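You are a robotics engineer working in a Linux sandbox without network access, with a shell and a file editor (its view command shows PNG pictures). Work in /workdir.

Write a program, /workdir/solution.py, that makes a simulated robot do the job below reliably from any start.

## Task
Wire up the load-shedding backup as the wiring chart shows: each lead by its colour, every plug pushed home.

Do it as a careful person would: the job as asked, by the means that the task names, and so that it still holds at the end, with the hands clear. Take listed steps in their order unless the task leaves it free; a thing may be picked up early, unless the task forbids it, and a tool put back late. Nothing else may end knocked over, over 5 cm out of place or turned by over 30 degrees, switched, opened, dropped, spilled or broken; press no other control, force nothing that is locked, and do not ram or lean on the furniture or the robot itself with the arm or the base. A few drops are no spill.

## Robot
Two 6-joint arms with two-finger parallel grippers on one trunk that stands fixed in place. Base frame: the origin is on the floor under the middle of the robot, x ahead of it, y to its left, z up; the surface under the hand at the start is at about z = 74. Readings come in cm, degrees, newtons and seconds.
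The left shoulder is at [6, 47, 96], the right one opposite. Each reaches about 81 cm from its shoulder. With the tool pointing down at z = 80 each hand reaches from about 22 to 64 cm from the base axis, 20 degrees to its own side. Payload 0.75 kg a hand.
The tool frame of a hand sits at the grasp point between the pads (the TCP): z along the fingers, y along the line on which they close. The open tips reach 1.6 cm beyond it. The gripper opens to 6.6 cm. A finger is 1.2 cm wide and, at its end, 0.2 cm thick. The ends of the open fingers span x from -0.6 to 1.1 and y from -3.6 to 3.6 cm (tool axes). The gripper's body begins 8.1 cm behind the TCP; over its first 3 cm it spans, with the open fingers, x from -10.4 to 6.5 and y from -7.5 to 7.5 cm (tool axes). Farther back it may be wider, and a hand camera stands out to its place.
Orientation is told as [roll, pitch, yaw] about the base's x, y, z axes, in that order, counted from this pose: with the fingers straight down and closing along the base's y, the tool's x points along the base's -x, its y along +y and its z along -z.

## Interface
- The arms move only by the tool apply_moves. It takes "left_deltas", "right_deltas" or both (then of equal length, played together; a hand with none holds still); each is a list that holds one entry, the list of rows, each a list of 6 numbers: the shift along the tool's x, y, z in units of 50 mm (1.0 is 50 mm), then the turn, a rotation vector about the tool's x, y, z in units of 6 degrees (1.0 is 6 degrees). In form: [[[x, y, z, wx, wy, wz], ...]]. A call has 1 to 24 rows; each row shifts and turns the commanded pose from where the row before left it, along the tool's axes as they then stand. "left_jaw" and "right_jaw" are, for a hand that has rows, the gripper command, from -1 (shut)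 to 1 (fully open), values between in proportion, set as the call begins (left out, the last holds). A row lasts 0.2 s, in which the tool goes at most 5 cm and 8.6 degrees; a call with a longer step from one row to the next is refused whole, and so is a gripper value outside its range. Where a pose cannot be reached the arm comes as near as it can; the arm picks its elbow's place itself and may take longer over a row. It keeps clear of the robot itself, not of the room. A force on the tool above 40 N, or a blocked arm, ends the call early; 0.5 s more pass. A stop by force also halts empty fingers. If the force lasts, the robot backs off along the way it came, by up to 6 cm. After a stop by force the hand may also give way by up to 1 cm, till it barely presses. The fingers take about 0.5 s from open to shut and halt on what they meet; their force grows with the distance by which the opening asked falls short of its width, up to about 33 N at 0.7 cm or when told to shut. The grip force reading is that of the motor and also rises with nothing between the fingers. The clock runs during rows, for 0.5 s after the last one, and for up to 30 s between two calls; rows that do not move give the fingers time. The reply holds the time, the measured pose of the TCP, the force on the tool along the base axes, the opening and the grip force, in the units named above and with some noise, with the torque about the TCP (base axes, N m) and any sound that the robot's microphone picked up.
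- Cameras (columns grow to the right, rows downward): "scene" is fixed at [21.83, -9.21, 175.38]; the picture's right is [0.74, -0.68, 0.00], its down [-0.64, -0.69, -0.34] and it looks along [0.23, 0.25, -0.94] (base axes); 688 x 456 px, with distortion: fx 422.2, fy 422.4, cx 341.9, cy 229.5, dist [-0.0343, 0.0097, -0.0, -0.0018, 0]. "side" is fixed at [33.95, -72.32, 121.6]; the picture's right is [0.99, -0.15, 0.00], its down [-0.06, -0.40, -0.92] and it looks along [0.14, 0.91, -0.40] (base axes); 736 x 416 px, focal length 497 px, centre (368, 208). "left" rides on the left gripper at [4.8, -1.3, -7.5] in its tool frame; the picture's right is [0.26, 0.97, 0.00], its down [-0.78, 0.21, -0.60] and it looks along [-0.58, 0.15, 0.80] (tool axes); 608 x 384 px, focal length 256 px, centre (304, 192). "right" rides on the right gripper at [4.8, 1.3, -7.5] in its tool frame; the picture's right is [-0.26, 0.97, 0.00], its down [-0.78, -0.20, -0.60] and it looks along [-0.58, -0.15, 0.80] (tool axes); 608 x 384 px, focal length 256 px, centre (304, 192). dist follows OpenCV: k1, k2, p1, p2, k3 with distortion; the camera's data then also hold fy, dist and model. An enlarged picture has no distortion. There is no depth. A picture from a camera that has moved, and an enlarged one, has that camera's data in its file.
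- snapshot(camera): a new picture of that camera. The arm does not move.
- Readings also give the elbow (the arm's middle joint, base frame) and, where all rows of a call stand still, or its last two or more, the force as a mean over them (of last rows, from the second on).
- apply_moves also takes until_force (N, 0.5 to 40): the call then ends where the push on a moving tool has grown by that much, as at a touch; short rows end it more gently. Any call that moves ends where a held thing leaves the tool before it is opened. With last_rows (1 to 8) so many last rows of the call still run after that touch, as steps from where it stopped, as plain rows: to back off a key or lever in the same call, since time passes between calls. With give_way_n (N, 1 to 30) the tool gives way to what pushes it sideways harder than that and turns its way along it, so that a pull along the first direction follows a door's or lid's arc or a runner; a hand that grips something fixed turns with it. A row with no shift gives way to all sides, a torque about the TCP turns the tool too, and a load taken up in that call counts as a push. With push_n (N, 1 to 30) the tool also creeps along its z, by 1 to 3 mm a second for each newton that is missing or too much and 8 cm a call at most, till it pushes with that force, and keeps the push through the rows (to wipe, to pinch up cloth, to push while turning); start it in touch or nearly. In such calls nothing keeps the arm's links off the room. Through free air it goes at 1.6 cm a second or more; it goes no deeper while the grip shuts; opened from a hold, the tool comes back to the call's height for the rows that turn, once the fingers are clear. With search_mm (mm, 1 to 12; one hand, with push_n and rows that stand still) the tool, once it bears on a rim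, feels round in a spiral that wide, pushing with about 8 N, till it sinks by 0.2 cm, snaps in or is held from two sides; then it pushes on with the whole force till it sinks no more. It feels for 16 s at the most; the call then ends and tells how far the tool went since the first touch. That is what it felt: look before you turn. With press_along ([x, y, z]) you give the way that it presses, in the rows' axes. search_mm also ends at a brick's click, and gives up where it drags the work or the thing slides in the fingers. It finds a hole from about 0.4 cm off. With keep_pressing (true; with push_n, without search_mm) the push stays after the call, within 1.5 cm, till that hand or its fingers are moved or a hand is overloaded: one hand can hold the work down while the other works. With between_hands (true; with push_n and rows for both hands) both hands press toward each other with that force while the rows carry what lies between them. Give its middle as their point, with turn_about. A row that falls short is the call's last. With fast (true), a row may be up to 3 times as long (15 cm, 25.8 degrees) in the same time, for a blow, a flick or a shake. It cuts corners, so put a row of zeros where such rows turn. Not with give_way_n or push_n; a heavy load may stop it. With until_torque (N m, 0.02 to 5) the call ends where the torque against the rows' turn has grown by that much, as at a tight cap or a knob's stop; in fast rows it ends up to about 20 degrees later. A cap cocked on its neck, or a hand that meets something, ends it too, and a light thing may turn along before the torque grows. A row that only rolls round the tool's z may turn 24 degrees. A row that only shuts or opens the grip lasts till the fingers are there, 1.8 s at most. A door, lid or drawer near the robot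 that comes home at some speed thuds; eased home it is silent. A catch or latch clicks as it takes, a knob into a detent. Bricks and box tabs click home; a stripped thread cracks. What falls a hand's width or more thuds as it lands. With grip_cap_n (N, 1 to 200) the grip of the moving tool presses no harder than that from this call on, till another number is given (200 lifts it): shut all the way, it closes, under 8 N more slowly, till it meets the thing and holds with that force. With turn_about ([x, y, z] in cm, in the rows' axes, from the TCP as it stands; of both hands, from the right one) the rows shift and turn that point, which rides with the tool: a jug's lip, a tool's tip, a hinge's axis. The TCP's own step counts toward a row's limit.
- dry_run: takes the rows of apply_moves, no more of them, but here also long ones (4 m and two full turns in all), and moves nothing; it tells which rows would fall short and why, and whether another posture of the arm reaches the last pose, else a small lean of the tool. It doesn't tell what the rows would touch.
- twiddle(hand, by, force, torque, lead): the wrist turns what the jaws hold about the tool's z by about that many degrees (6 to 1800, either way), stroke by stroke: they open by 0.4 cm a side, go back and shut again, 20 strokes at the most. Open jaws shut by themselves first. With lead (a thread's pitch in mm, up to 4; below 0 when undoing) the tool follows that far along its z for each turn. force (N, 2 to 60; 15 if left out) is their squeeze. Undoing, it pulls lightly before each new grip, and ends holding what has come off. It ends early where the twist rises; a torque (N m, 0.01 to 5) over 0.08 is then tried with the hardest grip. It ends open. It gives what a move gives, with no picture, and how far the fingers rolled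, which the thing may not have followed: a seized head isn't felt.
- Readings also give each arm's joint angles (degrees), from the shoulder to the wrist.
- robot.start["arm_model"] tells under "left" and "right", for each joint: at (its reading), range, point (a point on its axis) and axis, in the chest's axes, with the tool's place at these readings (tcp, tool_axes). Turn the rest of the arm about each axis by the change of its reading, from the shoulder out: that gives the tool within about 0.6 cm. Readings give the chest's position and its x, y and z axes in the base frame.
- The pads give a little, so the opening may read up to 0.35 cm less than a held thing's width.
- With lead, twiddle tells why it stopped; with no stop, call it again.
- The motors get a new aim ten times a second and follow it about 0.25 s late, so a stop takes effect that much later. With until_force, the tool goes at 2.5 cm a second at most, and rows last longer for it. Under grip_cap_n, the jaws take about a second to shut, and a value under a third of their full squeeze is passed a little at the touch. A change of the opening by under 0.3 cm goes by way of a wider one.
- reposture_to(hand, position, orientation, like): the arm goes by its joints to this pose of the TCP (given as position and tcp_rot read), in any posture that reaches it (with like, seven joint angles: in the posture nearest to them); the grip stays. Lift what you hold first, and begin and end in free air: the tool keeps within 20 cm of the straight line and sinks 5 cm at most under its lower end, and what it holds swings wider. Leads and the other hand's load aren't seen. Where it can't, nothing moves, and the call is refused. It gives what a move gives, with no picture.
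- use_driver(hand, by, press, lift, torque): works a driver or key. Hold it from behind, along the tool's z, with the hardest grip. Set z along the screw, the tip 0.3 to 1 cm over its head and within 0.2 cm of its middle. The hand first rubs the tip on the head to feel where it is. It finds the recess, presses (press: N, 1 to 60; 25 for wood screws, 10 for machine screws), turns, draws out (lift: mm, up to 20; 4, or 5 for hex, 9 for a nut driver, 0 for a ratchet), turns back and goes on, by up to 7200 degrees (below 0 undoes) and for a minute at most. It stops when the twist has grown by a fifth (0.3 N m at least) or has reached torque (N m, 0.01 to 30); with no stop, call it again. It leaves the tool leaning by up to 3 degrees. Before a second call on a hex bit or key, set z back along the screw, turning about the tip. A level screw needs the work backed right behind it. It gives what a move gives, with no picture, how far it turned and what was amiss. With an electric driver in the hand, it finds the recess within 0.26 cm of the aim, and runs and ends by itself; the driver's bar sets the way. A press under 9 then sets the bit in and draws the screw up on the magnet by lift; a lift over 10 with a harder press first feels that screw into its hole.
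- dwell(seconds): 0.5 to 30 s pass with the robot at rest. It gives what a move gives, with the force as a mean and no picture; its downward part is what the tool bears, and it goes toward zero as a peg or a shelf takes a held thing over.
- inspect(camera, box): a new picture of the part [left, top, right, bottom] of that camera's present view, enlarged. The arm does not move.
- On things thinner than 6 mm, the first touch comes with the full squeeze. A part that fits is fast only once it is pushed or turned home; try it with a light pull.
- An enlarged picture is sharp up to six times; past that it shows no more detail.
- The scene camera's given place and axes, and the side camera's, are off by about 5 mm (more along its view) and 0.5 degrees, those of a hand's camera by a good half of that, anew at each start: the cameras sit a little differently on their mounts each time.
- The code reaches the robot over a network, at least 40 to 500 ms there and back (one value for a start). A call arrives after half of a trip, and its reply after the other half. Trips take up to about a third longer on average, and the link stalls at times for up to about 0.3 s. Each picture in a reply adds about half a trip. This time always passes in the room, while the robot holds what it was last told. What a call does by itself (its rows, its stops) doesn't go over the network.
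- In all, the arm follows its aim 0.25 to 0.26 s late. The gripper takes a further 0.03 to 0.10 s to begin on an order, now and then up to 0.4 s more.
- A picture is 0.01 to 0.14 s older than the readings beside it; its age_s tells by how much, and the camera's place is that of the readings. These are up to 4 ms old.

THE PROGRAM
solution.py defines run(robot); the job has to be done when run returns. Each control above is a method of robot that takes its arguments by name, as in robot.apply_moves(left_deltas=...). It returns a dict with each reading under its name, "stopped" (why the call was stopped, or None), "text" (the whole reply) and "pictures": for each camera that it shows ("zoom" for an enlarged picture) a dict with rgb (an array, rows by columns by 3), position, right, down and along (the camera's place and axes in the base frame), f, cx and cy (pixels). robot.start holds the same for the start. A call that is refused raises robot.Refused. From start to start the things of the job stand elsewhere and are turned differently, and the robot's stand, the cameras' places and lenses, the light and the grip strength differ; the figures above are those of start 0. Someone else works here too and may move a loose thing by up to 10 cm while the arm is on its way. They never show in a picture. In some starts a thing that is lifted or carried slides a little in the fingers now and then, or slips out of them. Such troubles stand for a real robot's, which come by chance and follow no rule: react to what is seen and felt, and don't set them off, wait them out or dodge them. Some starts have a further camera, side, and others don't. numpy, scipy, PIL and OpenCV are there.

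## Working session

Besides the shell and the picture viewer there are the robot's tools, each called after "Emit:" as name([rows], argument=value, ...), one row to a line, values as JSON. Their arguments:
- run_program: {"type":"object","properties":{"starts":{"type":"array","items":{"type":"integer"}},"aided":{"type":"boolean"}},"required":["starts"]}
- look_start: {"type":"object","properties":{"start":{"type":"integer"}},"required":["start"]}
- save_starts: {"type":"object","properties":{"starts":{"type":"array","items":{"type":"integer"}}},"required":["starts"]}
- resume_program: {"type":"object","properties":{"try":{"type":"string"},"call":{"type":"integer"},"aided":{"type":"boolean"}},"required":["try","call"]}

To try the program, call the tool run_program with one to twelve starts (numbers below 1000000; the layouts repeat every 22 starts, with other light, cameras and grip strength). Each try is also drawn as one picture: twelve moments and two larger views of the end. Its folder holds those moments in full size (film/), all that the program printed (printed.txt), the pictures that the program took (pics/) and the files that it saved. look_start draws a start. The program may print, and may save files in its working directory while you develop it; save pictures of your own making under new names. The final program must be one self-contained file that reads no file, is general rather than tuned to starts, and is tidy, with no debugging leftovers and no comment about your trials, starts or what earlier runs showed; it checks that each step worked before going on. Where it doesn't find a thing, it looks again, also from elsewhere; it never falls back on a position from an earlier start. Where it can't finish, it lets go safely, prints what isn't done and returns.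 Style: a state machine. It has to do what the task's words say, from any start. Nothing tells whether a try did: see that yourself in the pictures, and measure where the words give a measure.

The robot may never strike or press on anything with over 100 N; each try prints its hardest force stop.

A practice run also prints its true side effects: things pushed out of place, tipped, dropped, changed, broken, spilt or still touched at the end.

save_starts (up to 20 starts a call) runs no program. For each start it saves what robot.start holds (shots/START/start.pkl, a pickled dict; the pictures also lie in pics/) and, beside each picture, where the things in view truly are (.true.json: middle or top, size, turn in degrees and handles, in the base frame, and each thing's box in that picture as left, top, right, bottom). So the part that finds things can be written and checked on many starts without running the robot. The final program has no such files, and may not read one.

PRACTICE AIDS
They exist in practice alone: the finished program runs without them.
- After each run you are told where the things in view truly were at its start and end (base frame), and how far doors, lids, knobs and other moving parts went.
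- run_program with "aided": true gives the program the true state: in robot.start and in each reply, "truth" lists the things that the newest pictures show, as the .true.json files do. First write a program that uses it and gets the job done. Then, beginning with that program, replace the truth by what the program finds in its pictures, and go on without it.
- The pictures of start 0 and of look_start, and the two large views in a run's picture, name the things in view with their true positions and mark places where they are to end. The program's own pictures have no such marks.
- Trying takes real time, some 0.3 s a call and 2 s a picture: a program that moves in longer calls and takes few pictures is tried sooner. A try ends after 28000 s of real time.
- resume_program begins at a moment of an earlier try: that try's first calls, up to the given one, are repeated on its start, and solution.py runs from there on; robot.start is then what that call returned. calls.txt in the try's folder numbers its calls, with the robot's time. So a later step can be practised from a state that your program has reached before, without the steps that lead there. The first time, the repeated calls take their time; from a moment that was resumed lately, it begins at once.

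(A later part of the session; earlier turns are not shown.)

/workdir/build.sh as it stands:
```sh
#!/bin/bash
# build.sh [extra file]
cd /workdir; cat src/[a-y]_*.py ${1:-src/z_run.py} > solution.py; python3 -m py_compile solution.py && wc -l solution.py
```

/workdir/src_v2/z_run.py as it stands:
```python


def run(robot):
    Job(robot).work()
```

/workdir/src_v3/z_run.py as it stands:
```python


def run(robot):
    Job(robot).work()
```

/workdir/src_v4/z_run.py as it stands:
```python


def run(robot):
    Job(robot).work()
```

```bash
cd /workdir && cat src/e_find.py; cat exp/hooks.py exp/dbg.py tmp/sum.py
```

```text
# ---------------------------------------------------------------------------- the leads

@dataclass(frozen=True)
class Spot:
    """A place on a cord: a frame with its x toward the plug, and how far behind the plug's front."""
    frame: Pose
    behind: float


@dataclass(eq=False)
class Sighting:
    """A plug seen lying on the table, and what is known of its cord."""
    colour: str
    shape: Shape
    pose: Pose
    score: float = 1.0
    cord: tuple = ()        # spots along the cord
    under: tuple = ()       # where the cord runs under other leads: how far behind, their colour
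    scene: "Scene" = None   # a view from above, for as long as nothing has been moved since

    @property
    def middle(self):
        return self.pose(self.shape.middle)

    @property
    def level(self):
        return self.shape.lying(self.middle, self.pose.heading)

    def agrees_with(self, other):
        return (np.linalg.norm((self.middle - other.middle)[:2]) < 2
                and abs(wrap(self.pose.heading - other.pose.heading)) < 20)


def from_above(views, hidden, y):
    """The table about this y as if seen straight down, pieced from views taken at one place."""
    scale, half, eye = 14, 26, views[0].pose.p
    table = grid(-np.arange(0, TABLE_DEPTH, 1 / scale), y + half - np.arange(2 * half * scale) / scale, 0.3)
    table = table.reshape(-1, 2 * half * scale, 3)
    rgb, filled = np.zeros(table.shape), np.zeros(table.shape[:2], bool)
    for view, mask in zip(views, hidden):
        pixels = view.project(table)
        shown = view.inside(pixels) & (view.sample(mask, pixels) == 0)
        part = view.sample(view.rgb, pixels) + 0.5
        if np.any(shown & filled):
            part *= np.median(rgb[shown & filled] / part[shown & filled], axis=0)
        rgb[shown & ~filled] = part[shown & ~filled]
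        filled |= shown
    return View({"rgb": np.minimum(rgb, 255), "f": scale * (eye[2] - 0.3), "position": eye,
                 "cx": (y + half - eye[1]) * scale + 0.5, "cy": 0.5 - eye[0] * scale,
                 "right": [0, -1, 0], "down": -AHEAD, "along": -UP})


class Scene:
    """What one picture shows of the leads. The table's tint is taken from it unless it is given."""

    def __init__(self, view, table=None):
        self.view = view
        rows, columns = np.indices(view.rgb.shape[:2])
        rays = np.dstack([(np.dstack([columns, rows]) - view.centre) / view.f, np.ones(rows.shape)])
        rays = rays @ view.pose.R.T
        self.range = (view.pose.p[2] - 0.6) / np.maximum(-rays[..., 2], 1e-3)
        self.ground = view.pose.p + rays * self.range[..., None]
        on_table = (self.ground[..., 0] > -TABLE_DEPTH) & (abs(self.ground[..., 1]) < TABLE_SIDE)
        self.zone = on_table & (self.ground[..., 0] < -0.7) & (self.range < 48)
        colours = tints(cv2.GaussianBlur(view.rgb, (0, 0), 0.8))
        if table is None:
            table = colours[self.zone] if self.zone.any() else colours.reshape(-1, 3)
            table = np.median(table[table[:, 2] >= np.percentile(table[:, 2], 40)], axis=0)
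        self.table = table
        red, blue, bright = np.moveaxis(colours - table, -1, 0)
        self.dark = bright < -1.15
        pale = blue > np.clip(-0.5 * table[1], 0.08, 0.11)
        masks = {
            "white": pale & (blue < 0.5) & (abs(red + 0.1) < 0.15) & (bright > -0.1),
            "blue": (blue > 0.5) & (red < -0.16),
            "red": (red > 0.55) & on_table,
            "yellow": (blue < -0.48) & (red > -0.25) & (red < 0.45),
            "green": (red < -0.42) & (blue < 0.1),
        }
        self.masks = {colour: cv2.morphologyEx(mask.astype(np.uint8), cv2.MORPH_OPEN, SPECK)
                      for colour, mask in masks.items()}
        self.bare = (self.others() == 0) & ~self.dark

    def others(self, *colours):
        """A mask of the leads that have none of these colours."""
        masks = [mask for colour, mask in self.masks.items() if colour not in colours]
        return cv2.dilate(np.max(masks, axis=0), SPECK)

    def share(self, mask, points):
        """The share of the points that fall on the mask."""
        return self.view.sample(np.asarray(mask, np.float32), self.view.project(points)[None]).mean()

    def _thick_spots(self, colour):
        """Places on the table where the colour, bridged under other cords, is wider than a cord."""
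        mask, size = self.masks[colour], 2 * round(self.view.f / 70) + 1
        closed = cv2.morphologyEx(mask, cv2.MORPH_CLOSE, np.ones((size, size), np.uint8))
        thickness = cv2.distanceTransform(mask | (closed & self.others(colour)), cv2.DIST_L2, 5)
        thickness = thickness * self.range / self.view.f * self.zone
        for _ in range(5):
            peak = np.unravel_index(thickness.argmax(), thickness.shape)
            if thickness[peak] < 0.42:
                break
            if thickness[peak] < 1.4:
                yield self.ground[peak]
            thickness[np.linalg.norm(self.ground - self.ground[peak], axis=2) < 2.8] = 0

    def _plug_at(self, spot, colour, shape):
        mask = self.masks[colour]
        outline = Outline(self.view, shape, self.others(colour) & (1 - mask))
        guesses = [shape.lying(spot + along * euler(0, 0, heading)[:, 0], heading)
                   for heading in range(0, 360, 20) for along in (-0.3, 0.5)]
        guess = max(guesses, key=lambda pose: outline.overlap(pose, mask))
        steps = np.diag([0.2, 0.2, 0, 0, 0, np.radians(6)])[[0, 1, 5]]
        guess = outline.climb(guess, mask, steps)[0]
        pose, support = outline.fit(guess, guess, spread_of([1, 1, 0.15], [2.5, 2.5, 15]))
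        return Sighting(colour, shape, pose, min(support, outline.overlap(pose, mask) + 0.1))

    def plugs(self, colour, kinds):
        """The plugs of this colour and these kinds that lie in view, the clearest first."""
        found = [max((self._plug_at(spot, colour, SHAPES[kind]) for kind in kinds),
                     key=lambda plug: plug.score) for spot in self._thick_spots(colour)]
        return sorted((plug for plug in found if plug.score > 0.66), key=lambda plug: -plug.score)

    def _in_the_way(self, colour, frame, length, inner, outer):
        """The area of leads in a strip along the frame's x; its own colour may fill the middle."""
        strip = frame(grid(np.linspace(-length / 2, length / 2, 15), np.linspace(-outer, outer, 21), 0))
        beside = np.tile(np.abs(np.linspace(-outer, outer, 21)) > inner, 15)
        own = self.share(self.masks[colour], strip[beside]) * beside.mean()
        return (own + self.share(self.others(colour), strip)) * length * 2 * outer

    def entangled(self, plug):
        """Whether a cord lies on the plug or where the fingers would come down beside it."""
        half, frame = plug.shape.width / 2, Pose(plug.pose.R, plug.pose([-1.6, 0, 0]))
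        return self._in_the_way(plug.colour, frame, 2.0, half + 0.25, half + CLEARANCE / 2 + 0.1) > 0.15

    def clutter(self, colour, spot):
        """The area of other cords where the fingers would come down to pinch this one."""
        return self._in_the_way(colour, spot.frame, 2.4, 0.6, 1.3)

    def vacated(self, plug):
        """Whether the table is seen bare where the plug lay."""
        return self.share(self.bare, plug.pose(grid([-2.4, -1.4, -0.4], [-0.3, 0.3], 0))) > 0.8

    def follow(self, plug):
        """Spots along the plug's cord: the smooth line from its tail that keeps best to its colour."""
        stride, bends = 0.4, np.radians(np.arange(-18, 19, 6))
        worth = np.where(self.masks[plug.colour], 1, np.where(self.others(plug.colour), -0.15, -1))
        worth = cv2.GaussianBlur(worth.astype(np.float32), (0, 0), 1.2)
        best = np.r_[plug.pose(plug.shape.tail)[:2], np.radians(plug.pose.heading)][None]
        lines, totals, record = best[None], np.zeros(1), 0
        for _ in range(round(0.6 * CORD_LENGTH / stride)):
            lines, bend = np.repeat(lines, len(bends), axis=0), np.tile(bends, len(totals))
            heading = lines[:, -1, 2] + bend
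            ends = np.c_[lines[:, -1, :2] - stride * np.c_[np.cos(heading), np.sin(heading)], heading]
            gain = self.view.sample(worth, self.view.project(ends * [1, 1, 0] + 0.3 * UP)[None], -1)[0]
            totals = np.repeat(totals, len(bends)) + gain - 3 * bend ** 2
            order = np.argsort(-totals)
            distinct = np.unique((ends[order] / 0.13).round(), axis=0, return_index=True)[1]
            kept = order[np.sort(distinct)][:400]
            lines, totals = np.concatenate([lines, ends[:, None]], axis=1)[kept], totals[kept]
            if totals[0] < record - 3.5:
                break
            if totals[0] > record:
                best, record = lines[0], totals[0]
        headings = ndimage.gaussian_filter1d(best[:, 2], 1.5, mode="nearest")
        return tuple(Spot(Pose(turn(heading * UP), [x, y, Shape.CORD]), k * stride - plug.shape.tail[0])
                     for k, ((x, y, _), heading) in enumerate(zip(best, headings)))

    def covers(self, plug):
        """Where other leads lie across the plug's cord: how far behind the plug, and their colours."""
        stretch = grid(np.linspace(-0.3, 0.3, 7), 0, 0)
        return tuple((spot.behind, colour) for spot in plug.cord for colour, mask in self.masks.items()
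                     if colour != plug.colour and self.share(mask, spot.frame(stretch)) > 0.2)

    def trace(self, plug):
        """Note the course of the plug's cord; turn the plug about if the cord leaves by its other end."""
        plug.cord = self.follow(plug)
        if len(plug.cord) < 8:
            turned = replace(plug, pose=plug.shape.lying(plug.middle, plug.pose.heading + 180))
            cord = self.follow(turned)
            if len(cord) > 16:
                plug.pose, plug.cord = turned.pose, cord
        plug.under = self.covers(plug)

    def cord_near(self, colour, spot):
        """The spot moved sideways and turned onto the cord as this picture shows it; or None."""
        stretch = grid(np.linspace(-1.2, 1.2, 9), [-0.15, 0, 0.15], 0)
        trials = [(spot.frame @ Pose(euler(0, 0, angle), [0, aside, 0]), abs(aside) + abs(angle) / 30)
                  for aside, angle in grid(np.arange(-2, 2.01, 0.08), np.arange(-20, 21, 5))]
        own = self.masks[colour].astype(np.float32)
        frame = max(trials, key=lambda trial: self.share(own, trial[0](stretch)) - 0.05 * trial[1])[0]
        return Spot(frame, spot.behind) if self.share(own, frame(stretch)) > 0.55 else None

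    def clearance(self, points):
        """How far each point of the table is from any lead and from what the picture hides."""
        taken = ~self.bare
        taken[[0, -1]] = taken[:, [0, -1]] = True
        distance = cKDTree(self.ground[taken][::3, :2]).query(points[..., :2])[0]
        return distance * self.view.inside(self.view.project(points))


def camera_on_hand(view, mount, opening):
    """Where the camera truly sits in the tool's frame, from the fingertips' corners; or None."""
    colours = tints(cv2.GaussianBlur(view.rgb, (0, 0), 0.8))
    colours -= np.median(colours[:len(colours) // 2].reshape(-1, 3), axis=0)
    dark = (colours[..., 2] < -0.4) & (abs(colours[..., 0]) < 0.35) & (abs(colours[..., 1]) < 0.55)
    stout = ndimage.distance_transform_edt(dark) > 6
    labels, _ = ndimage.label(dark & (ndimage.distance_transform_edt(~stout) < 11))
    across, through = [], []
    for side in (-1, 1):
        corner = np.array([TIP_BACK, side * opening / 2, TIP_REACH])
        tip, beyond = view.project([corner, corner + [0.8, -0.6 * side, 0]], mount)
        pixels = np.argwhere(labels)[:, ::-1]
        pixels = pixels[np.linalg.norm(pixels - tip, axis=1) < 2 * np.linalg.norm(beyond - tip)]
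        if len(pixels) < 200:
            return None
        owners = labels[pixels[:, 1], pixels[:, 0]]
        pixels = pixels[owners == np.bincount(owners).argmax()]
        ray = mount.R @ np.r_[(pixels[np.argmax(pixels @ (beyond - tip))] - view.centre) / view.f, 1]
        across.append(np.eye(3) - np.outer(ray, ray) / (ray @ ray))
        through.append(across[-1] @ corner)
    place, miss = np.linalg.lstsq(np.vstack(across), np.concatenate(through), rcond=None)[:2]
    if miss[0] > 0.1 ** 2 or np.linalg.norm(place - mount.p) > 1.6:
        return None
    return Pose(mount.R, place)
import numpy as np, cv2, pickle, os, functools, traceback, time
from scipy.spatial.transform import Rotation
STATES='find_row survey search_sockets choose study plan unthread stage locate locate_cord pick pinch carry put_down align push release regrip check recover finish'.split()
def run(G,robot,tmax=1500,**kw):
    fh=open('trace.txt','w')
    def print(*a): fh.write(' '.join(map(str,a))+'\n'); fh.flush()
    G['print']=print
    np.set_printoptions(suppress=True,precision=2,linewidth=200)
    Job,Arm,Outline,Fronts,Scene=G['Job'],G['Arm'],G['Outline'],G['Fronts'],G['Scene']
    os.makedirs('dbg',exist_ok=True); st={'n':0,'state':'','calls':0,'panel':0,'sup':0}; LOG=[]
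    f2=lambda a:'['+' '.join('%.2f'%v for v in a)+']'
    f1=lambda a:'['+' '.join('%.1f'%v for v in a)+']'
    ang=lambda P:Rotation.from_matrix(P.R).as_euler('xyz',degrees=True)
    def wrap(cls,name):
        def deco(g):
            f=getattr(cls,name); setattr(cls,name,functools.wraps(f)(lambda *a,**k:g(f,*a,**k)))
        return deco
    for name in [n for n in STATES if hasattr(Job,n)]:
        def g(f,self,name=name):
            st['state']=name; e=self.errand; t=max(a.reply['time_s'] for a in self.arms)
            if t>tmax and name=='choose': print('TMAX'); return self.finish
            if name=='plan': print(f'== {e.plug.colour} -> {e.socket if e.aside is None else round(e.aside)} at',f1(e.plug.middle[:2]),'h %.0f'%e.plug.pose.heading,'t',t,'call',st['calls'],'cord %.0f'%(len(e.plug.cord)*.4),'under',sorted({(round(b),c) for b,c in e.plug.under}) or '','pic',st['n'])
            elif name in('pick','pinch'): print(' '+name,e.arm.side,e.pitch,'at',f1(e.spots[0].frame.p if e.spots else e.plug.middle),'h %.0f sc %.2f'%(e.start.heading,e.plug.score),'behind %.1f'%e.behind if e.spots else '','SHIFT to '+f1(e.place.p[:2])+' h %.0f'%e.place.heading if e.place else '','pic',st['n'])
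            elif name=='carry' and (e.spots or not e.holds()): print('   width',e.arm.width)
            elif name not in('choose','align','carry','push','release','locate','locate_cord','put_down','study','stage'): print('--',name,'t',t,'pic',st['n'])
            return f(self)
        wrap(Job,name)(g)
    def save(v): cv2.imwrite(f'dbg/{v.n:03d}.jpg',v.im,[cv2.IMWRITE_JPEG_QUALITY,85])
    @wrap(Arm,'look')
    def _(f,self,*a,**k):
        v=f(self,*a,**k); st['n']+=1; v.n=st['n']; v.im=np.ascontiguousarray(v.rgb[...,::-1]).copy()
        cv2.putText(v.im,f"{v.n} {st['state']} {self.side}",(3,378),0,.5,(255,0,255)); save(v); j=st['job']; e=j.errand
        LOG.append(dict(n=v.n,call=st['calls'],state=st['state'],side=self.side,rgb=cv2.imencode('.png',v.rgb)[1],f=v.f,c=v.centre,R=v.pose.R,p=v.pose.p,tR=self.pose.R,tp=self.pose.p,w=self.width,q=self.angles,fits=[],tint=self.table_tint,rR=v.read.R,rp=v.read.p,err=self.errors.copy(),off=self.offset.copy(),home=set(j.home),socket=e and e.socket,colour=e and e.colour))
        return v
    @wrap(Job,'take_bearings')
    def _(f,self,arm,v,*a,**k):
        p0=arm.pose; r=f(self,arm,v,*a,**k); LOG[v.n-1].update(R2=v.pose.R,p2=v.pose.p,agree=st['panel'])
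        if st['state']=='align': print('   bear n%d'%st['panel'],f2(arm.pose.p-p0.p),'pic',v.n)
        return r
    @wrap(Outline,'fit')
    def _(f,self,pose,prior,spread,*a,**k):
        P,s=f(self,pose,prior,spread,*a,**k); v=self.view
        LOG[v.n-1]['fits'].append((self.shape.kind,pose.R,pose.p,P.R,P.p,s,v.pose.R,v.pose.p))
        if s>.45 or st['state'] not in('survey','locate','study'):
            for part in (self.shape.body,self.shape.boot): cv2.polylines(v.im,[(self._hull(part,P)[1]*16).round().astype(np.int32)],True,(255,0,255),1,cv2.LINE_AA,4)
            cv2.putText(v.im,'%.2f'%s,tuple((v.project(P.p)+[15,0]).astype(int).tolist()),0,.45,(255,255,0)); save(v)
        st['sup']=s; st['fit']=P
        return P,s
    @wrap(Outline,'best_fit')
    def _(f,self,*a,**k):
        r=f(self,*a,**k); st['sup']=r[1]
        if st['state']=='pick': d=a[0].inverse()@r[0]; print('   close s%.2f'%r[1],f2(d(self.shape.middle)-self.shape.middle),f1(ang(d)),'pic',st['n'])
        return r
    fa=G['from_above']
    def from_above(views,hidden,y):
        v=fa(views,hidden,y); st['n']+=1; v.n=st['n']; v.im=np.ascontiguousarray(v.rgb[...,::-1]).copy(); j=st['job']
        cv2.putText(v.im,f"{v.n} {st['state']} y{y:.0f} t{j.active.reply['time_s']:.0f}",(3,410),0,.6,(255,0,255),2); save(v)
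        LOG.append(dict(n=v.n,call=st['calls'],state='top',side=j.active.side,rgb=cv2.imencode('.png',v.rgb)[1],f=v.f,c=v.centre,R=v.pose.R,p=v.pose.p,fits=[],home=set(j.home),y=y))
        return v
    G['from_above']=from_above
    @wrap(Scene,'covers')
    def _(f,self,plug):
        r=f(self,plug); v=self.view
        if plug.cord: cv2.polylines(v.im,[v.project([s.frame.p for s in plug.cord]).round().astype(np.int32)],False,(0,0,0),1)
        for s in plug.cord:
            if any(b==s.behind for b,_ in r): cv2.circle(v.im,tuple(v.project(s.frame.p).round().astype(int).tolist()),9,(255,255,0),1)
        save(v); return r
    @wrap(Scene,'cord_near')
    def _(f,self,colour,spot):
        r=f(self,colour,spot); v=self.view
        for s,c in ((spot,(0,0,0)),(r,(0,255,255))):
            if s: cv2.polylines(v.im,[v.project(s.frame(np.array([[-1,-1,0],[1,-1,0],[1,1,0],[-1,1,0]])*[1.2,1.3,0])).round().astype(np.int32)],True,c,1)
        save(v); print('   cord',r and (f2((spot.frame.inverse()@r.frame).p[:2]),'clutter %.2f'%self.clutter(colour,r)),'behind %.1f'%spot.behind,'pic',v.n); return r
    @wrap(Scene,'entangled')
    def _(f,self,plug,*a,**k):
        r=f(self,plug,*a,**k)
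        if r: print('   ENTANGLED',r,'pic',st['n'])
        return r
    @wrap(Fronts,'fit')
    def _(f,self,*a,**k):
        r=f(self,*a,**k); st['panel']=r[2]; return r
    @wrap(Job,'measure_hold')
    def _(f,self,*a,**k):
        e=self.errand
        try: return f(self,*a,**k)
        finally:
            d=e.shape.grasp(e.pitch)@e.held; P=e.arm.pose@e.held
            print('   hold s%.2f'%st['sup'],f2(d.p),'pitch %.0f'%ang(d)[1],'nose',f2(P([e.shape.nose,0,0])-G['seat'](e.socket).p),f1(ang(P)),'pic',st['n'])
    @wrap(Job,'gap_at')
    def _(f,self,arm,socket,*a,**k):
        r=f(self,arm,socket,*a,**k); LOG[-1]['socket']=socket; print('   gap',socket,r if r is None else '%.2f'%r,'n%d s%.2f'%(st['panel'],st['sup']),'pic',st['n']); return r
    @wrap(Arm,'press')
    def _(f,self,*a,**k):
        e=st['job'].errand; e0=self.pose.p-e.hand_for(0).p if e.held else self.pose.p; p0=self.pose.p; t0=self.reply['time_s']; r=f(self,*a,**k)
        print('   press',a,'from',f2(e0),'went',f2(self.pose.p-p0),'SNAP' if r else 'no','%.0fs'%(self.reply['time_s']-t0),'q45',self.angles[4:6],'' if r else (self.reply['stopped'] or '')[:120],[l for l in self.reply['text'].split('\n') if 'heard' in l and l.strip()!='heard: snap'] or ''); return r
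    @wrap(Arm,'_send')
    def _(f,self,aims,*a,**k):
        n=len(self.sounds); r=f(self,aims,*a,**k); st['calls']+=(len(aims)+23)//24
        if self.sounds[n:] and 'push_n' not in k: print('   !!',st['state'],self.sounds[n:],'call',st['calls'])
        return r
    @wrap(Arm,'_follow')
    def _(f,self,aims,*a,**k):
        bad=True
        try:
            r=f(self,aims,*a,**k); m=aims[-1].minus(self.read); bad=np.linalg.norm(m[:3])>2.5 or np.linalg.norm(m[3:])>.14; return r
        finally:
            if bad: print('   miss',st['state'],f2(aims[-1].minus(self.read)),'at',f1(self.pose.p),'rows',len(aims),'call',st['calls'],'q',self.angles,'|',' '.join(l for l in self.reply['text'].split('\n') if not l.startswith(('left','right','chest','time_s')))[:300])
    @wrap(Arm,'unwind')
    def _(f,self):
        r=self.reply; p=self.read; f(self)
        if r is not self.reply: st['calls']+=1; print('   unwound',f2(self.read.minus(p)),'lag',f2(self.aim.minus(self.read)),'%.1fs'%(self.reply['time_s']-r['time_s']),self.reply['stopped'])
    @wrap(Arm,'_picture')
    def _(f,self,*a,**k):
        st['calls']+=1; return f(self,*a,**k)
    st['job']=j=Job(robot); t0=time.process_time()
    try: j.work()
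    except Exception: print(traceback.format_exc()[-1200:])
    finally: print('END t',max(a.reply['time_s'] for a in j.arms),'pics',st['n'],'cpu %.0f'%(time.process_time()-t0),'home',len(j.home)); pickle.dump(LOG,open('log.pkl','wb'))

# ---- development only
import sys as _sys
_sys.path.insert(0,'/workdir/exp')
import hooks as _h
def run(robot):
    _h.run(globals(),robot)
import sys,glob,re,collections
W=int(sys.argv[2]) if len(sys.argv)>2 else 130; N=int(sys.argv[3]) if len(sys.argv)>3 else 7
for f in sorted(glob.glob(f'/workdir/runs/{sys.argv[1]}_start*/trace.txt'),key=lambda f:int(re.search(r'start(\d+)',f)[1])):
    L=open(f).read().split('\n'); n=lambda k:sum(k in l for l in L)
    print('#',f.split('/')[-2],L[-2],'| snaps',n('SNAP'),'shifts',sum('SHIFT' in l and ' pinch ' not in l for l in L),'cords',n(' pinch '),'surveys',n('-- survey'),'setb',n('Setback'))
    ctx=''; k=0
    for l in L:
        if l.startswith('=='): ctx=l[3:].split(' at')[0]+' t'+l.split(' t ')[1].split()[0]
        if any(k in l for k in('Setback','!!','miss','not home','nowhere','Trace','Error','TMAX',' None ')) or ('press' in l and 'SNAP' not in l):
            k+=1
            if k<=N: print('   ',ctx,'|',l.strip().replace('Setback: ','')[:W])
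```

```bash
cd /workdir && ./build.sh exp/dbg.py && cp -r src src_v5
```

```text
1814 solution.py
```

Emit:
run_program(starts=[0,2,5,6])

```text
start 0: the program ran to its end; ended at 1506 s after 837 calls; force stops 1, the hardest at 40 N; side effects: none; picture: runs/026_start0/film.png
truly, at the start (base frame, cm): blue lead middle [36.6, 37.5, 74.2]; blue plug middle [47.6, 43.4, 74.6], turned -83.0 degrees; blue plug middle [48.7, 34.3, 74.6], turned -83.0 degrees; white lead middle [35.6, 20.7, 74.2]; white plug middle [44.6, 27.9, 74.4], turned -81.0 degrees; white plug middle [48.9, 19.3, 74.5], turned -75.0 degrees; red lead middle [29.7, 18.4, 74.3]; red plug middle [40.6, 23.7, 74.6], turned -85.0 degrees; red plug middle [41.7, 16.6, 74.6], turned -77.0 degrees; green lead middle [38.1, -7.3, 74.3]; green plug middle [49.1, -1.1, 74.6], turned -82.0 degrees; green plug middle [50.4, -10.2, 74.6], turned -82.0 degrees; yellow lead middle [36.9, -12.3, 74.3]; yellow plug middle [48.2, -6.5, 74.6], turned -84.0 degrees; yellow plug middle [49.1, -15.6, 74.6], turned -84.0 degrees
truly, at the end (base frame, cm): blue lead middle [46.6, 20.5, 75.8]; blue plug middle [57.6, 28.5, 77.8], turned -90.0 degrees; blue plug middle [57.6, 12.0, 77.8], turned -90.0 degrees; white lead middle [46.2, 40.3, 76.2]; white plug middle [57.5, 46.5, 77.8], turned -90.0 degrees; white plug middle [57.6, 34.5, 77.8], turned -90.0 degrees; red lead middle [44.9, 13.6, 75.3]; red plug middle [57.6, 22.5, 77.8], turned -90.0 degrees; red plug middle [52.5, 1.0, 75.0], turned -104.0 degrees; green lead middle [46.3, -21.0, 75.8]; green plug middle [57.8, -15.5, 77.8], turned -90.0 degrees; green plug middle [57.8, -27.0, 77.8], turned -90.0 degrees; yellow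 lead middle [46.5, -1.6, 75.7]; yellow plug middle [57.8, 6.0, 77.8], turned -90.0 degrees; yellow plug middle [57.8, -9.5, 77.8], turned -90.0 degrees

start 2: the program ran to its end; ended at 702 s after 487 calls; force stops 0; side effects: none; picture: runs/026_start2/film.png
truly, at the start (base frame, cm): blue lead middle [31.6, 32.7, 74.4]; blue plug middle [44.4, 34.4, 74.6], turned -106.0 degrees; blue plug middle [40.2, 22.2, 74.6], turned -124.0 degrees; white lead middle [34.7, 21.9, 74.2]; white plug middle [44.3, 30.4, 74.4], turned -70.0 degrees; white plug middle [46.7, 20.9, 74.5], turned -72.0 degrees; red lead middle [34.6, -3.5, 74.2]; red plug middle [41.0, 7.3, 74.6], turned -52.0 degrees; red plug middle [46.6, 0.0, 74.6], turned -52.0 degrees; green lead middle [30.6, -16.3, 74.3]; green plug middle [42.2, -11.2, 74.6], turned -87.0 degrees; green plug middle [42.6, -20.4, 74.6], turned -87.0 degrees; yellow lead middle [31.8, -29.6, 74.3]; yellow plug middle [43.5, -24.6, 74.6], turned -88.0 degrees; yellow plug middle [43.7, -33.8, 74.6], turned -88.0 degrees
truly, at the end (base frame, cm): blue lead middle [41.6, 10.1, 75.8]; blue plug middle [52.6, 18.5, 77.8], turned -89.0 degrees; blue plug middle [52.6, 2.0, 77.8], turned -90.0 degrees; white lead middle [41.3, 30.5, 76.0]; white plug middle [52.5, 36.5, 77.8], turned -90.0 degrees; white plug middle [52.6, 24.5, 77.8], turned -90.0 degrees; red lead middle [43.0, -0.6, 75.8]; red plug middle [52.6, 12.5, 77.8], turned -90.0 degrees; red plug middle [52.6, -13.5, 77.8], turned -90.0 degrees; green lead middle [41.3, -30.9, 75.8]; green plug middle [52.8, -25.5, 77.8], turned -90.0 degrees; green plug middle [52.8, -37.0, 77.8], turned -90.0 degrees; yellow lead middle [41.5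, -11.6, 75.8]; yellow plug middle [52.8, -4.0, 77.8], turned -90.0 degrees; yellow plug middle [52.8, -19.5, 77.8], turned -90.0 degrees

start 5: the program ran to its end; ended at 886 s after 593 calls; force stops 0; side effects: none; picture: runs/026_start5/film.png
truly, at the start (base frame, cm): blue lead middle [38.2, 24.4, 74.2]; blue plug middle [49.0, 30.7, 74.6], turned -82.0 degrees; blue plug middle [50.4, 21.6, 74.6], turned -82.0 degrees; white lead middle [35.1, 6.5, 74.2]; white plug middle [47.0, 9.8, 74.4], turned -96.0 degrees; white plug middle [46.1, 0.7, 74.5], turned -96.0 degrees; red lead middle [33.8, -12.7, 74.6]; red plug middle [45.1, -8.6, 74.6], turned -88.0 degrees; red plug middle [45.5, -17.8, 74.6], turned -88.0 degrees; green lead middle [29.1, -26.1, 74.3]; green plug middle [38.6, -17.8, 74.6], turned -71.0 degrees; green plug middle [41.7, -26.5, 74.6], turned -71.0 degrees; yellow lead middle [29.5, -38.1, 74.3]; yellow plug middle [42.1, -38.7, 74.6], turned -114.0 degrees; yellow plug middle [38.4, -47.1, 74.6], turned -114.0 degrees
truly, at the end (base frame, cm): blue lead middle [41.5, 0.3, 75.7]; blue plug middle [52.6, 8.5, 77.8], turned -90.0 degrees; blue plug middle [52.6, -8.0, 77.7], turned -90.0 degrees; white lead middle [41.3, 20.2, 75.9]; white plug middle [52.5, 26.5, 77.8], turned -90.0 degrees; white plug middle [52.6, 14.5, 77.8], turned -90.0 degrees; red lead middle [43.1, -10.0, 76.2]; red plug middle [52.6, 2.5, 77.8], turned -90.0 degrees; red plug middle [52.6, -23.5, 77.7], turned -90.0 degrees; green lead middle [41.3, -41.0, 75.8]; green plug middle [52.8, -35.5, 77.8], turned -90.0 degrees; green plug middle [52.8, -47.0, 77.8], turned -90.0 degrees; yellow lead middle [41.5, -21.5, 75.8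]; yellow plug middle [52.8, -14.0, 77.8], turned -90.0 degrees; yellow plug middle [52.8, -29.5, 77.8], turned -90.0 degrees

start 6: the program ran to its end; ended at 1053 s after 624 calls; force stops 0; side effects: none; picture: runs/026_start6/film.png
truly, at the start (base frame, cm): blue lead middle [37.4, 47.6, 74.2]; blue plug middle [49.9, 47.4, 74.6], turned -112.0 degrees; blue plug middle [46.4, 38.9, 74.6], turned -112.0 degrees; white lead middle [33.1, 24.2, 74.2]; white plug middle [45.2, 26.4, 74.4], turned -102.0 degrees; white plug middle [43.5, 17.3, 74.5], turned -102.0 degrees; red lead middle [35.0, 8.5, 74.4]; red plug middle [47.0, 12.2, 74.6], turned -98.0 degrees; red plug middle [45.8, 3.1, 74.6], turned -98.0 degrees; green lead middle [25.9, -3.6, 74.2]; green plug middle [35.8, 4.2, 74.6], turned -73.0 degrees; green plug middle [38.5, -4.7, 74.6], turned -73.0 degrees; yellow lead middle [27.3, -31.9, 74.2]; yellow plug middle [34.9, -21.8, 74.6], turned -58.0 degrees; yellow plug middle [39.8, -29.6, 74.6], turned -58.0 degrees
truly, at the end (base frame, cm): blue lead middle [41.6, 15.2, 75.8]; blue plug middle [52.6, 23.5, 77.8], turned -90.0 degrees; blue plug middle [52.6, 7.0, 77.8], turned -90.0 degrees; white lead middle [41.3, 35.3, 75.9]; white plug middle [52.5, 41.5, 77.8], turned -90.0 degrees; white plug middle [52.6, 29.5, 77.8], turned -90.0 degrees; red lead middle [43.0, 4.2, 75.7]; red plug middle [52.6, 17.5, 77.8], turned -90.0 degrees; red plug middle [52.6, -8.5, 77.8], turned -90.0 degrees; green lead middle [41.4, -25.3, 75.7]; green plug middle [52.8, -20.5, 77.8], turned -90.0 degrees; green plug middle [52.8, -32.0, 77.8], turned -90.0 degrees; yellow lead middle [41.5, -6.6, 75.8]; yellow plug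 middle [52.8, 1.0, 77.8], turned -90.0 degrees; yellow plug middle [52.8, -14.5, 77.8], turned -90.0 degrees
```

```bash
cd /workdir && python3 tmp/sum.py 026 170 14
```

```text
# 026_start0 END t 1505.4 pics 277 cpu 85 home 9 | snaps 9 shifts 22 cords 2 surveys 1 setb 5
    red -> ROUTER 12 V t547.4 | miss locate [1.00 -0.60 -2.88 0.04 0.03 -0.03] at [-12.6 -3.8 16.2] rows 9 call 301 q [ 46.3  64.1   0.   14.   -1.5 103.6  23.6] |
    red -> ROUTER 12 V t547.4 | miss pick [0.80 -0.91 -2.24 0.02 0.02 -0.03] at [-10.9 -5.8 7.5] rows 3 call 304 q [ 49.2  51.4   0.   57.5 -10.9  55.8  30. ] |
    red -> ROUTER 12 V t547.4 | miss pick [0.51 -0.38 -3.03 0.03 0.04 -0.02] at [-9.4 -7.5 4.4] rows 14 call 305 q [48.9 60.4  0.  45.7 -9.7 58.7 26.5] |
    red -> ROUTER 12 V t547.4 | miss pick [0.38 -0.34 -3.05 0.03 0.04 -0.02] at [-9.4 -7.2 2.6] rows 8 call 307 q [48.6 62.3  0.  45.3 -9.3 58.  26.5] |
    red -> ROUTER 12 V t547.4 | miss pick [0.39 -0.33 -3.06 0.03 0.04 -0.02] at [-9.3 -7.3 1.9] rows 5 call 308 q [48.6 63.7  0.  43.9 -9.3 58.4 26.7] |
    red -> ROUTER 12 V t547.4 | miss pick [0.37 -0.34 -3.07 0.03 0.04 -0.02] at [-9.3 -7.3 1.9] rows 4 call 309 q [48.6 63.7  0.  43.8 -9.3 58.5 26.7] |
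    red -> ROUTER 12 V t547.4 | miss carry [1.12 -0.73 -2.27 0.03 0.03 -0.01] at [-11.0 0.0 14.3] rows 23 call 310 q [43.1 48.2  0.  48.5 -3.2 81.5 96.9] |
    red -> ROUTER 12 V t547.4 | miss put_down [0.62 -0.65 -2.94 0.04 0.03 -0.03] at [-10.2 0.3 7.3] rows 8 call 311 q [ 47.7  55.5   0.   49.6 -19.2  75.9 106.6] |
    red -> ROUTER 12 V t547.4 | miss put_down [0.35 -0.45 -2.90 0.04 0.04 -0.03] at [-9.3 -0.6 2.0] rows 17 call 312 q [ 47.8  66.7   0.   37.6 -19.4  78.6 104.1] |
    yellow -> FIBRE LAN t599.4 | miss study [1.82 -1.82 -2.15 0.04 0.04 -0.03] at [-24.5 2.5 36.4] rows 10 call 341 q [46.5 14.5  0.  64.1 10.  93.2 37.4] |
    yellow -> FIBRE LAN t639.6 | miss locate [0.64 -0.87 -2.69 0.03 0.04 -0.02] at [-19.4 -8.2 15.2] rows 9 call 346 q [57.  44.7  0.  53.7 -9.5 75.4 55.3] |
    yellow -> FIBRE LAN t639.6 | miss pick [0.22 -0.53 -3.44 0.04 0.04 -0.03] at [-16.7 -10.1 9.4] rows 5 call 348 q [ 62.4  47.1   0.   67.2 -39.6  50.7  81. ] |
    yellow -> FIBRE LAN t639.6 | miss pick [0.62 -0.71 -2.93 0.03 0.04 -0.03] at [-16.4 -10.0 7.7] rows 3 call 349 q [ 62.1  49.2   0.   66.6 -40.1  49.9  81.1] |
    yellow -> FIBRE LAN t639.6 | miss pick [0.48 -0.43 -2.97 0.03 0.04 -0.03] at [-14.7 -11.2 3.4] rows 15 call 350 q [ 60.6  57.8   0.   57.2 -36.7  50.1  75.3] |
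# 026_start2 END t 702.5 pics 180 cpu 44 home 10 | snaps 10 shifts 2 cords 2 surveys 1 setb 0
    blue -> FIBRE 9 V t406.9 | miss align [-0.03 -0.67 2.42 -0.04 -0.03 -0.00] at [-6.0 3.4 8.6] rows 5 call 284 q [ 56.9  51.8   0.   58.7 -37.   55.7  70.6] |
# 026_start5 END t 885.6 pics 217 cpu 54 home 10 | snaps 10 shifts 8 cords 0 surveys 2 setb 0
# 026_start6 END t 1053.1 pics 234 cpu 58 home 10 | snaps 10 shifts 5 cords 1 surveys 3 setb 1
    white -> 59 t45.6 | !! carry ['thud'] call 48
    white -> 59 t45.6 | miss carry [1.01 28.53 0.69 -0.02 0.00 0.18] at [-11.2 29.6 11.3] rows 27 call 48 q [ 20.2  20.1   0.  104.1  -1.2  59.3   9.1] | heard: thud stopped in row 15 (left hand
    white -> 59 t45.6 | the left arm was stopped in row 15 (left hand): the held thing left the tool; the commanded pose is now the measured one.
    yellow -> FIBRE LAN t513.7 | miss align [0.05 0.61 2.78 0.03 -0.03 0.01] at [-6.0 -3.3 8.2] rows 3 call 322 q [ 55.8  56.6   0.   49.1 -28.   60.4  67.7] |
    green -> ROUTER LAN t753.4 | press (20, 6) from [-0.06 0.13 0.08] went [0.06 0.23 0.00] no 17s q45 [-9.8 44.6]
```

```bash
cd /workdir && grep -v -e '   miss' -e '   bear' -e '   hold' -e '   close' runs/026_start0/trace.txt | cut -c1-200
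```

```text
-- find_row t 0.0 pic 0
-- survey t 23.9 pic 7
== white -> 50 at [-14.4 19.5] h 9 t 48.1 call 33 cord 14 under  pic 16
 pick left -8 at [-14.6 19.1 0.5] h 9 sc 1.00  SHIFT to [-8.1 50.1] h 0 pic 20
== white -> 42 at [-14.4 16.0] h -71 t 104.9 call 66 cord 25 under [(11, 'red')] pic 30
-- unthread t 104.9 pic 30
   cord ('[0.00 -0.24]', 'clutter 0.00') behind 15.0 pic 34
 pinch left -8 at [-20.6 27.9 0.2] h -63 sc 0.96 behind 15.0 SHIFT to [-8.1 42.2] h 0 pic 34
   width 0.28
== green -> -41 at [-8.6 -19.9] h 8 t 162.9 call 96 cord 25 under  pic 40
 pick right -8 at [-8.6 -19.2 0.5] h 9 sc 0.98  SHIFT to [-8.1 -41.0] h 0 pic 44
== green -> -32 at [-9.9 -11.5] h 49 t 211.7 call 124 cord 25 under  pic 51
 pick right -16 at [-10.0 -11.5 0.6] h 49 sc 1.00  SHIFT to [-8.1 -31.8] h 0 pic 55
== red -> ROUTER 12 V at [-17.5 8.4] h -7 t 263.4 call 153 cord 10 under  pic 62
 pick left -8 at [-17.5 8.0 0.2] h -8 sc 1.00  SHIFT to [-17.6 3.6] h 50 pic 63
== red -> ROUTER 12 V at [-18.0 3.7] h 15 t 300.7 call 171 cord 10 under  pic 67
 pick left -8 at [-17.9 3.4 -0.1] h 14 sc 1.00  SHIFT to [-15.7 -0.1] h 25 pic 68
== red -> BATTERY 12 V at [-18.4 19.3] h 45 t 341.7 call 194 cord 12 under  pic 75
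 pick left -28 at [-18.3 19.0 -0.0] h 44 sc 1.00   pic 76
   press (20, 6) from [-0.18 -0.01 -0.07] went [1.15 -0.05 0.03] SNAP 4s q45 [-24.  38.]  
   gap BATTERY 12 V 0.11 n58 s1.00 pic 83
== red -> ROUTER 12 V at [-15.8 -0.9] h -42 t 398.5 call 227 cord 25 under  pic 86
 pick left -16 at [-15.6 -1.0 0.2] h -42 sc 0.99  SHIFT to [-9.6 -5.9] h 0 pic 87
== red -> ROUTER 12 V at [-10.4 -5.9] h -39 t 434.5 call 245 cord 25 under  pic 91
 pick left -16 at [-10.4 -5.9 0.4] h -38 sc 0.98  SHIFT to [-8.6 2.1] h 50 pic 92
== red -> ROUTER 12 V at [-9.1 1.4] h 4 t 475.4 call 264 cord 25 under  pic 96
 pick left -24 at [-9.1 1.4 0.2] h 4 sc 1.00  SHIFT to [-6.7 -2.4] h 25 pic 97
== red -> ROUTER 12 V at [-7.5 -2.9] h -10 t 511.4 call 282 cord 25 under  pic 101
 pick left -24 at [-7.5 -2.8 0.2] h -10 sc 1.00  SHIFT to [-8.1 -7.3] h 0 pic 102
== red -> ROUTER 12 V at [-9.1 -7.3] h -27 t 547.4 call 300 cord 25 under  pic 106
 pick left -16 at [-9.1 -7.3 0.2] h -27 sc 0.97  SHIFT to [-8.6 0.8] h 50 pic 107
== yellow -> FIBRE LAN at [-11.2 -16.1] h 6 t 599.4 call 325 cord 25 under  pic 114
 pick right -16 at [-11.1 -15.9 0.5] h 5 sc 1.00  SHIFT to [-12.7 -11.3] h -25 pic 115
== yellow -> FIBRE LAN at [-13.1 -11.2] h -7 t 639.6 call 345 cord 25 under  pic 119
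 pick left -32 at [-13.3 -11.0 0.7] h -7 sc 0.99   pic 120
   press (20, 6) from [-0.18 0.08 -0.06] went [1.36 -0.23 0.11] SNAP 4s q45 [-29.8  56.3]  
   gap FIBRE LAN -0.04 n55 s1.00 pic 127
== yellow -> ROUTER WAN at [-9.9 -23.5] h -47 t 701.9 call 380 cord 25 under  pic 130
 pick right -28 at [-10.0 -23.5 0.7] h -47 sc 1.00   pic 131
   press (20, 6) from [-0.18 -0.07 -0.02] went [1.45 0.10 -0.03] SNAP 4s q45 [-23.8  51.2]  
   gap ROUTER WAN 0.03 n45 s1.00 pic 138
== blue -> FIBRE 9 V at [-10.0 25.6] h -0 t 762.0 call 416 cord 25 under  pic 141
 pick left -24 at [-10.1 25.6 0.5] h 1 sc 1.00   pic 142
   press (20, 6) from [-0.16 -0.09 0.01] went [1.13 0.00 -0.01] SNAP 4s q45 [-21.1  54.6]  
   gap FIBRE 9 V -0.11 n38 s1.00 pic 149
== blue -> BATTERY 9 V at [-12.0 30.7] h 65 t 820.7 call 450 cord 18 under  pic 152
 pick left -28 at [-12.1 30.7 0.4] h 65 sc 1.00   pic 153
   press (20, 6) from [-0.15 -0.04 0.10] went [1.17 -0.02 -0.08] SNAP 4s q45 [-21.4  32.9]  
   gap BATTERY 9 V 0.02 n38 s1.00 pic 160
== green -> ROUTER LAN at [-9.7 -31.6] h -3 t 881.3 call 485 cord 25 under  pic 163
 pick right -28 at [-9.8 -31.7 0.5] h -4 sc 0.99   pic 164
   press (20, 6) from [-0.10 -0.01 0.01] went [1.46 0.08 -0.13] SNAP 4s q45 [-23.5  44.4]  
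   gap ROUTER LAN -0.02 n29 s0.99 pic 171
== green -> PHONE LAN at [-9.6 -40.5] h -34 t 938.1 call 519 cord 25 under  pic 174
 pick right -28 at [-9.6 -40.8 0.3] h -34 sc 1.00   pic 175
   press (20, 6) from [-0.16 -0.01 -0.01] went [1.56 0.03 -0.14] SNAP 6s q45 [-24.3  29.2]  
   gap PHONE LAN -0.01 n18 s1.00 pic 182
== white -> BATTERY USB at [-9.6 42.9] h 26 t 998.5 call 554 cord 25 under  pic 185
 pick left -24 at [-9.7 42.9 0.7] h 26 sc 1.00   pic 186
   press (20, 6) from [-0.17 0.03 -0.09] went [0.90 -0.09 0.12] SNAP 3s q45 [-15.8  31.2]  
   gap BATTERY USB 0.14 n25 s0.84 pic 193
== white -> LAMP USB at [-11.8 44.9] h 39 t 1055.3 call 587 cord 25 under  pic 196
 pick left -28 at [-11.9 44.8 0.8] h 40 sc 1.00   pic 197
   press (20, 6) from [-0.11 -0.01 0.06] went [0.66 0.02 0.04] SNAP 4s q45 [-3.3 19.9]  
   gap LAMP USB 0.09 n15 s0.95 pic 204
== red -> ROUTER 12 V at [-9.4 -0.1] h 6 t 1114.3 call 621 cord 24 under  pic 207
 pick left -40 at [-9.3 0.1 0.8] h 6 sc 1.00  SHIFT to [-5.1 -8.5] h 0 pic 208
== red -> ROUTER 12 V at [-6.5 -8.0] h -2 t 1150.9 call 640 cord 25 under [(27, 'blue')] pic 212
 pick left -40 at [-6.7 -8.0 0.9] h -2 sc 1.00  SHIFT to [-9.7 0.6] h 25 pic 213
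== red -> ROUTER 12 V at [-10.9 -0.1] h 18 t 1187.5 call 659 cord 25 under [(27, 'blue')] pic 217
 pick left -40 at [-11.2 -0.0 0.8] h 18 sc 1.00  SHIFT to [-5.1 -8.5] h 0 pic 218
== red -> ROUTER 12 V at [-6.3 -8.0] h -1 t 1224.3 call 679 cord 25 under  pic 222
 pick left -40 at [-6.5 -8.0 0.9] h -2 sc 1.00  SHIFT to [-9.7 0.6] h 25 pic 223
== red -> ROUTER 12 V at [-11.1 -0.0] h 21 t 1262.0 call 700 cord 25 under [(27, 'blue')] pic 227
 pick left -40 at [-11.2 0.0 0.6] h 21 sc 1.00  SHIFT to [-5.1 -8.4] h 0 pic 228
== red -> ROUTER 12 V at [-6.2 -8.1] h 0 t 1298.6 call 719 cord 25 under  pic 232
 pick left -40 at [-6.5 -8.0 1.0] h -2 sc 0.99  SHIFT to [-9.7 0.5] h 25 pic 233
Setback: the red plug no longer lies where it was seen.
-- recover t 1310.0 pic 234
== red -> ROUTER 12 V at [-6.3 -8.0] h -1 t 1317.9 call 731 cord 25 under [(27, 'blue')] pic 237
 pick left -40 at [-6.5 -7.9 1.0] h -2 sc 1.00  SHIFT to [-9.7 0.6] h 25 pic 238
Setback: the red plug no longer lies where it was seen.
-- recover t 1328.7 pic 239
== red -> ROUTER 12 V at [-6.3 -8.0] h -1 t 1337.0 call 742 cord 25 under [(27, 'blue')] pic 242
-- unthread t 1337.0 pic 242
   cord ('[0.00 -0.08]', 'clutter 0.00') behind 6.2 pic 243
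 pinch left -16 at [-10.9 -7.4 0.2] h -7 sc 0.97 behind 6.2 SHIFT to [-9.7 0.6] h 25 pic 243
   width 0.08
Setback: the fingers shut to 0.08 cm, not on the red lead.
-- recover t 1355.3 pic 243
== red -> ROUTER 12 V at [-7.7 -10.3] h -32 t 1365.4 call 757 cord 25 under  pic 246
 pick left -32 at [-7.7 -10.4 0.7] h -32 sc 0.99  SHIFT to [-9.7 0.2] h 25 pic 247
== red -> ROUTER 12 V at [-11.4 -0.2] h 21 t 1403.9 call 776 cord 25 under [(27, 'blue')] pic 251
 pick left -40 at [-11.7 -0.3 0.7] h 21 sc 1.00  SHIFT to [-5.1 -8.6] h 0 pic 252
== red -> ROUTER 12 V at [-6.3 -8.3] h -3 t 1441.0 call 795 cord 25 under [(27, 'blue')] pic 256
 pick left -40 at [-6.5 -8.1 0.9] h -4 sc 0.98  SHIFT to [-9.7 0.3] h 25 pic 257
Setback: the red plug no longer lies where it was seen.
-- recover t 1452.2 pic 258
== red -> ROUTER 12 V at [-6.3 -8.1] h -3 t 1460.3 call 806 cord 25 under  pic 261
 pick left -40 at [-6.4 -8.0 0.9] h -4 sc 0.98  SHIFT to [-12.7 -10.7] h -25 pic 262
Setback: the red plug no longer lies where it was seen.
-- recover t 1471.7 pic 263
-- check t 1474.6 pic 263
   gap LAMP USB 0.07 n17 s0.91 pic 265
   gap BATTERY USB 0.20 n25 s0.97 pic 267
   gap BATTERY 9 V 0.05 n25 s1.00 pic 268
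   gap BATTERY 12 V 0.07 n25 s1.00 pic 269
   gap FIBRE 9 V -0.13 n39 s1.00 pic 271
   gap FIBRE LAN 0.00 n39 s1.00 pic 272
   gap ROUTER WAN 0.03 n34 s1.00 pic 274
   gap ROUTER LAN -0.01 n34 s1.00 pic 275
   gap PHONE LAN -0.04 n17 s0.94 pic 277
TMAX
-- finish t 1500.9 pic 277
Not done: the red lead is not plugged into ROUTER 12 V.
END t 1505.4 pics 277 cpu 85 home 9
```

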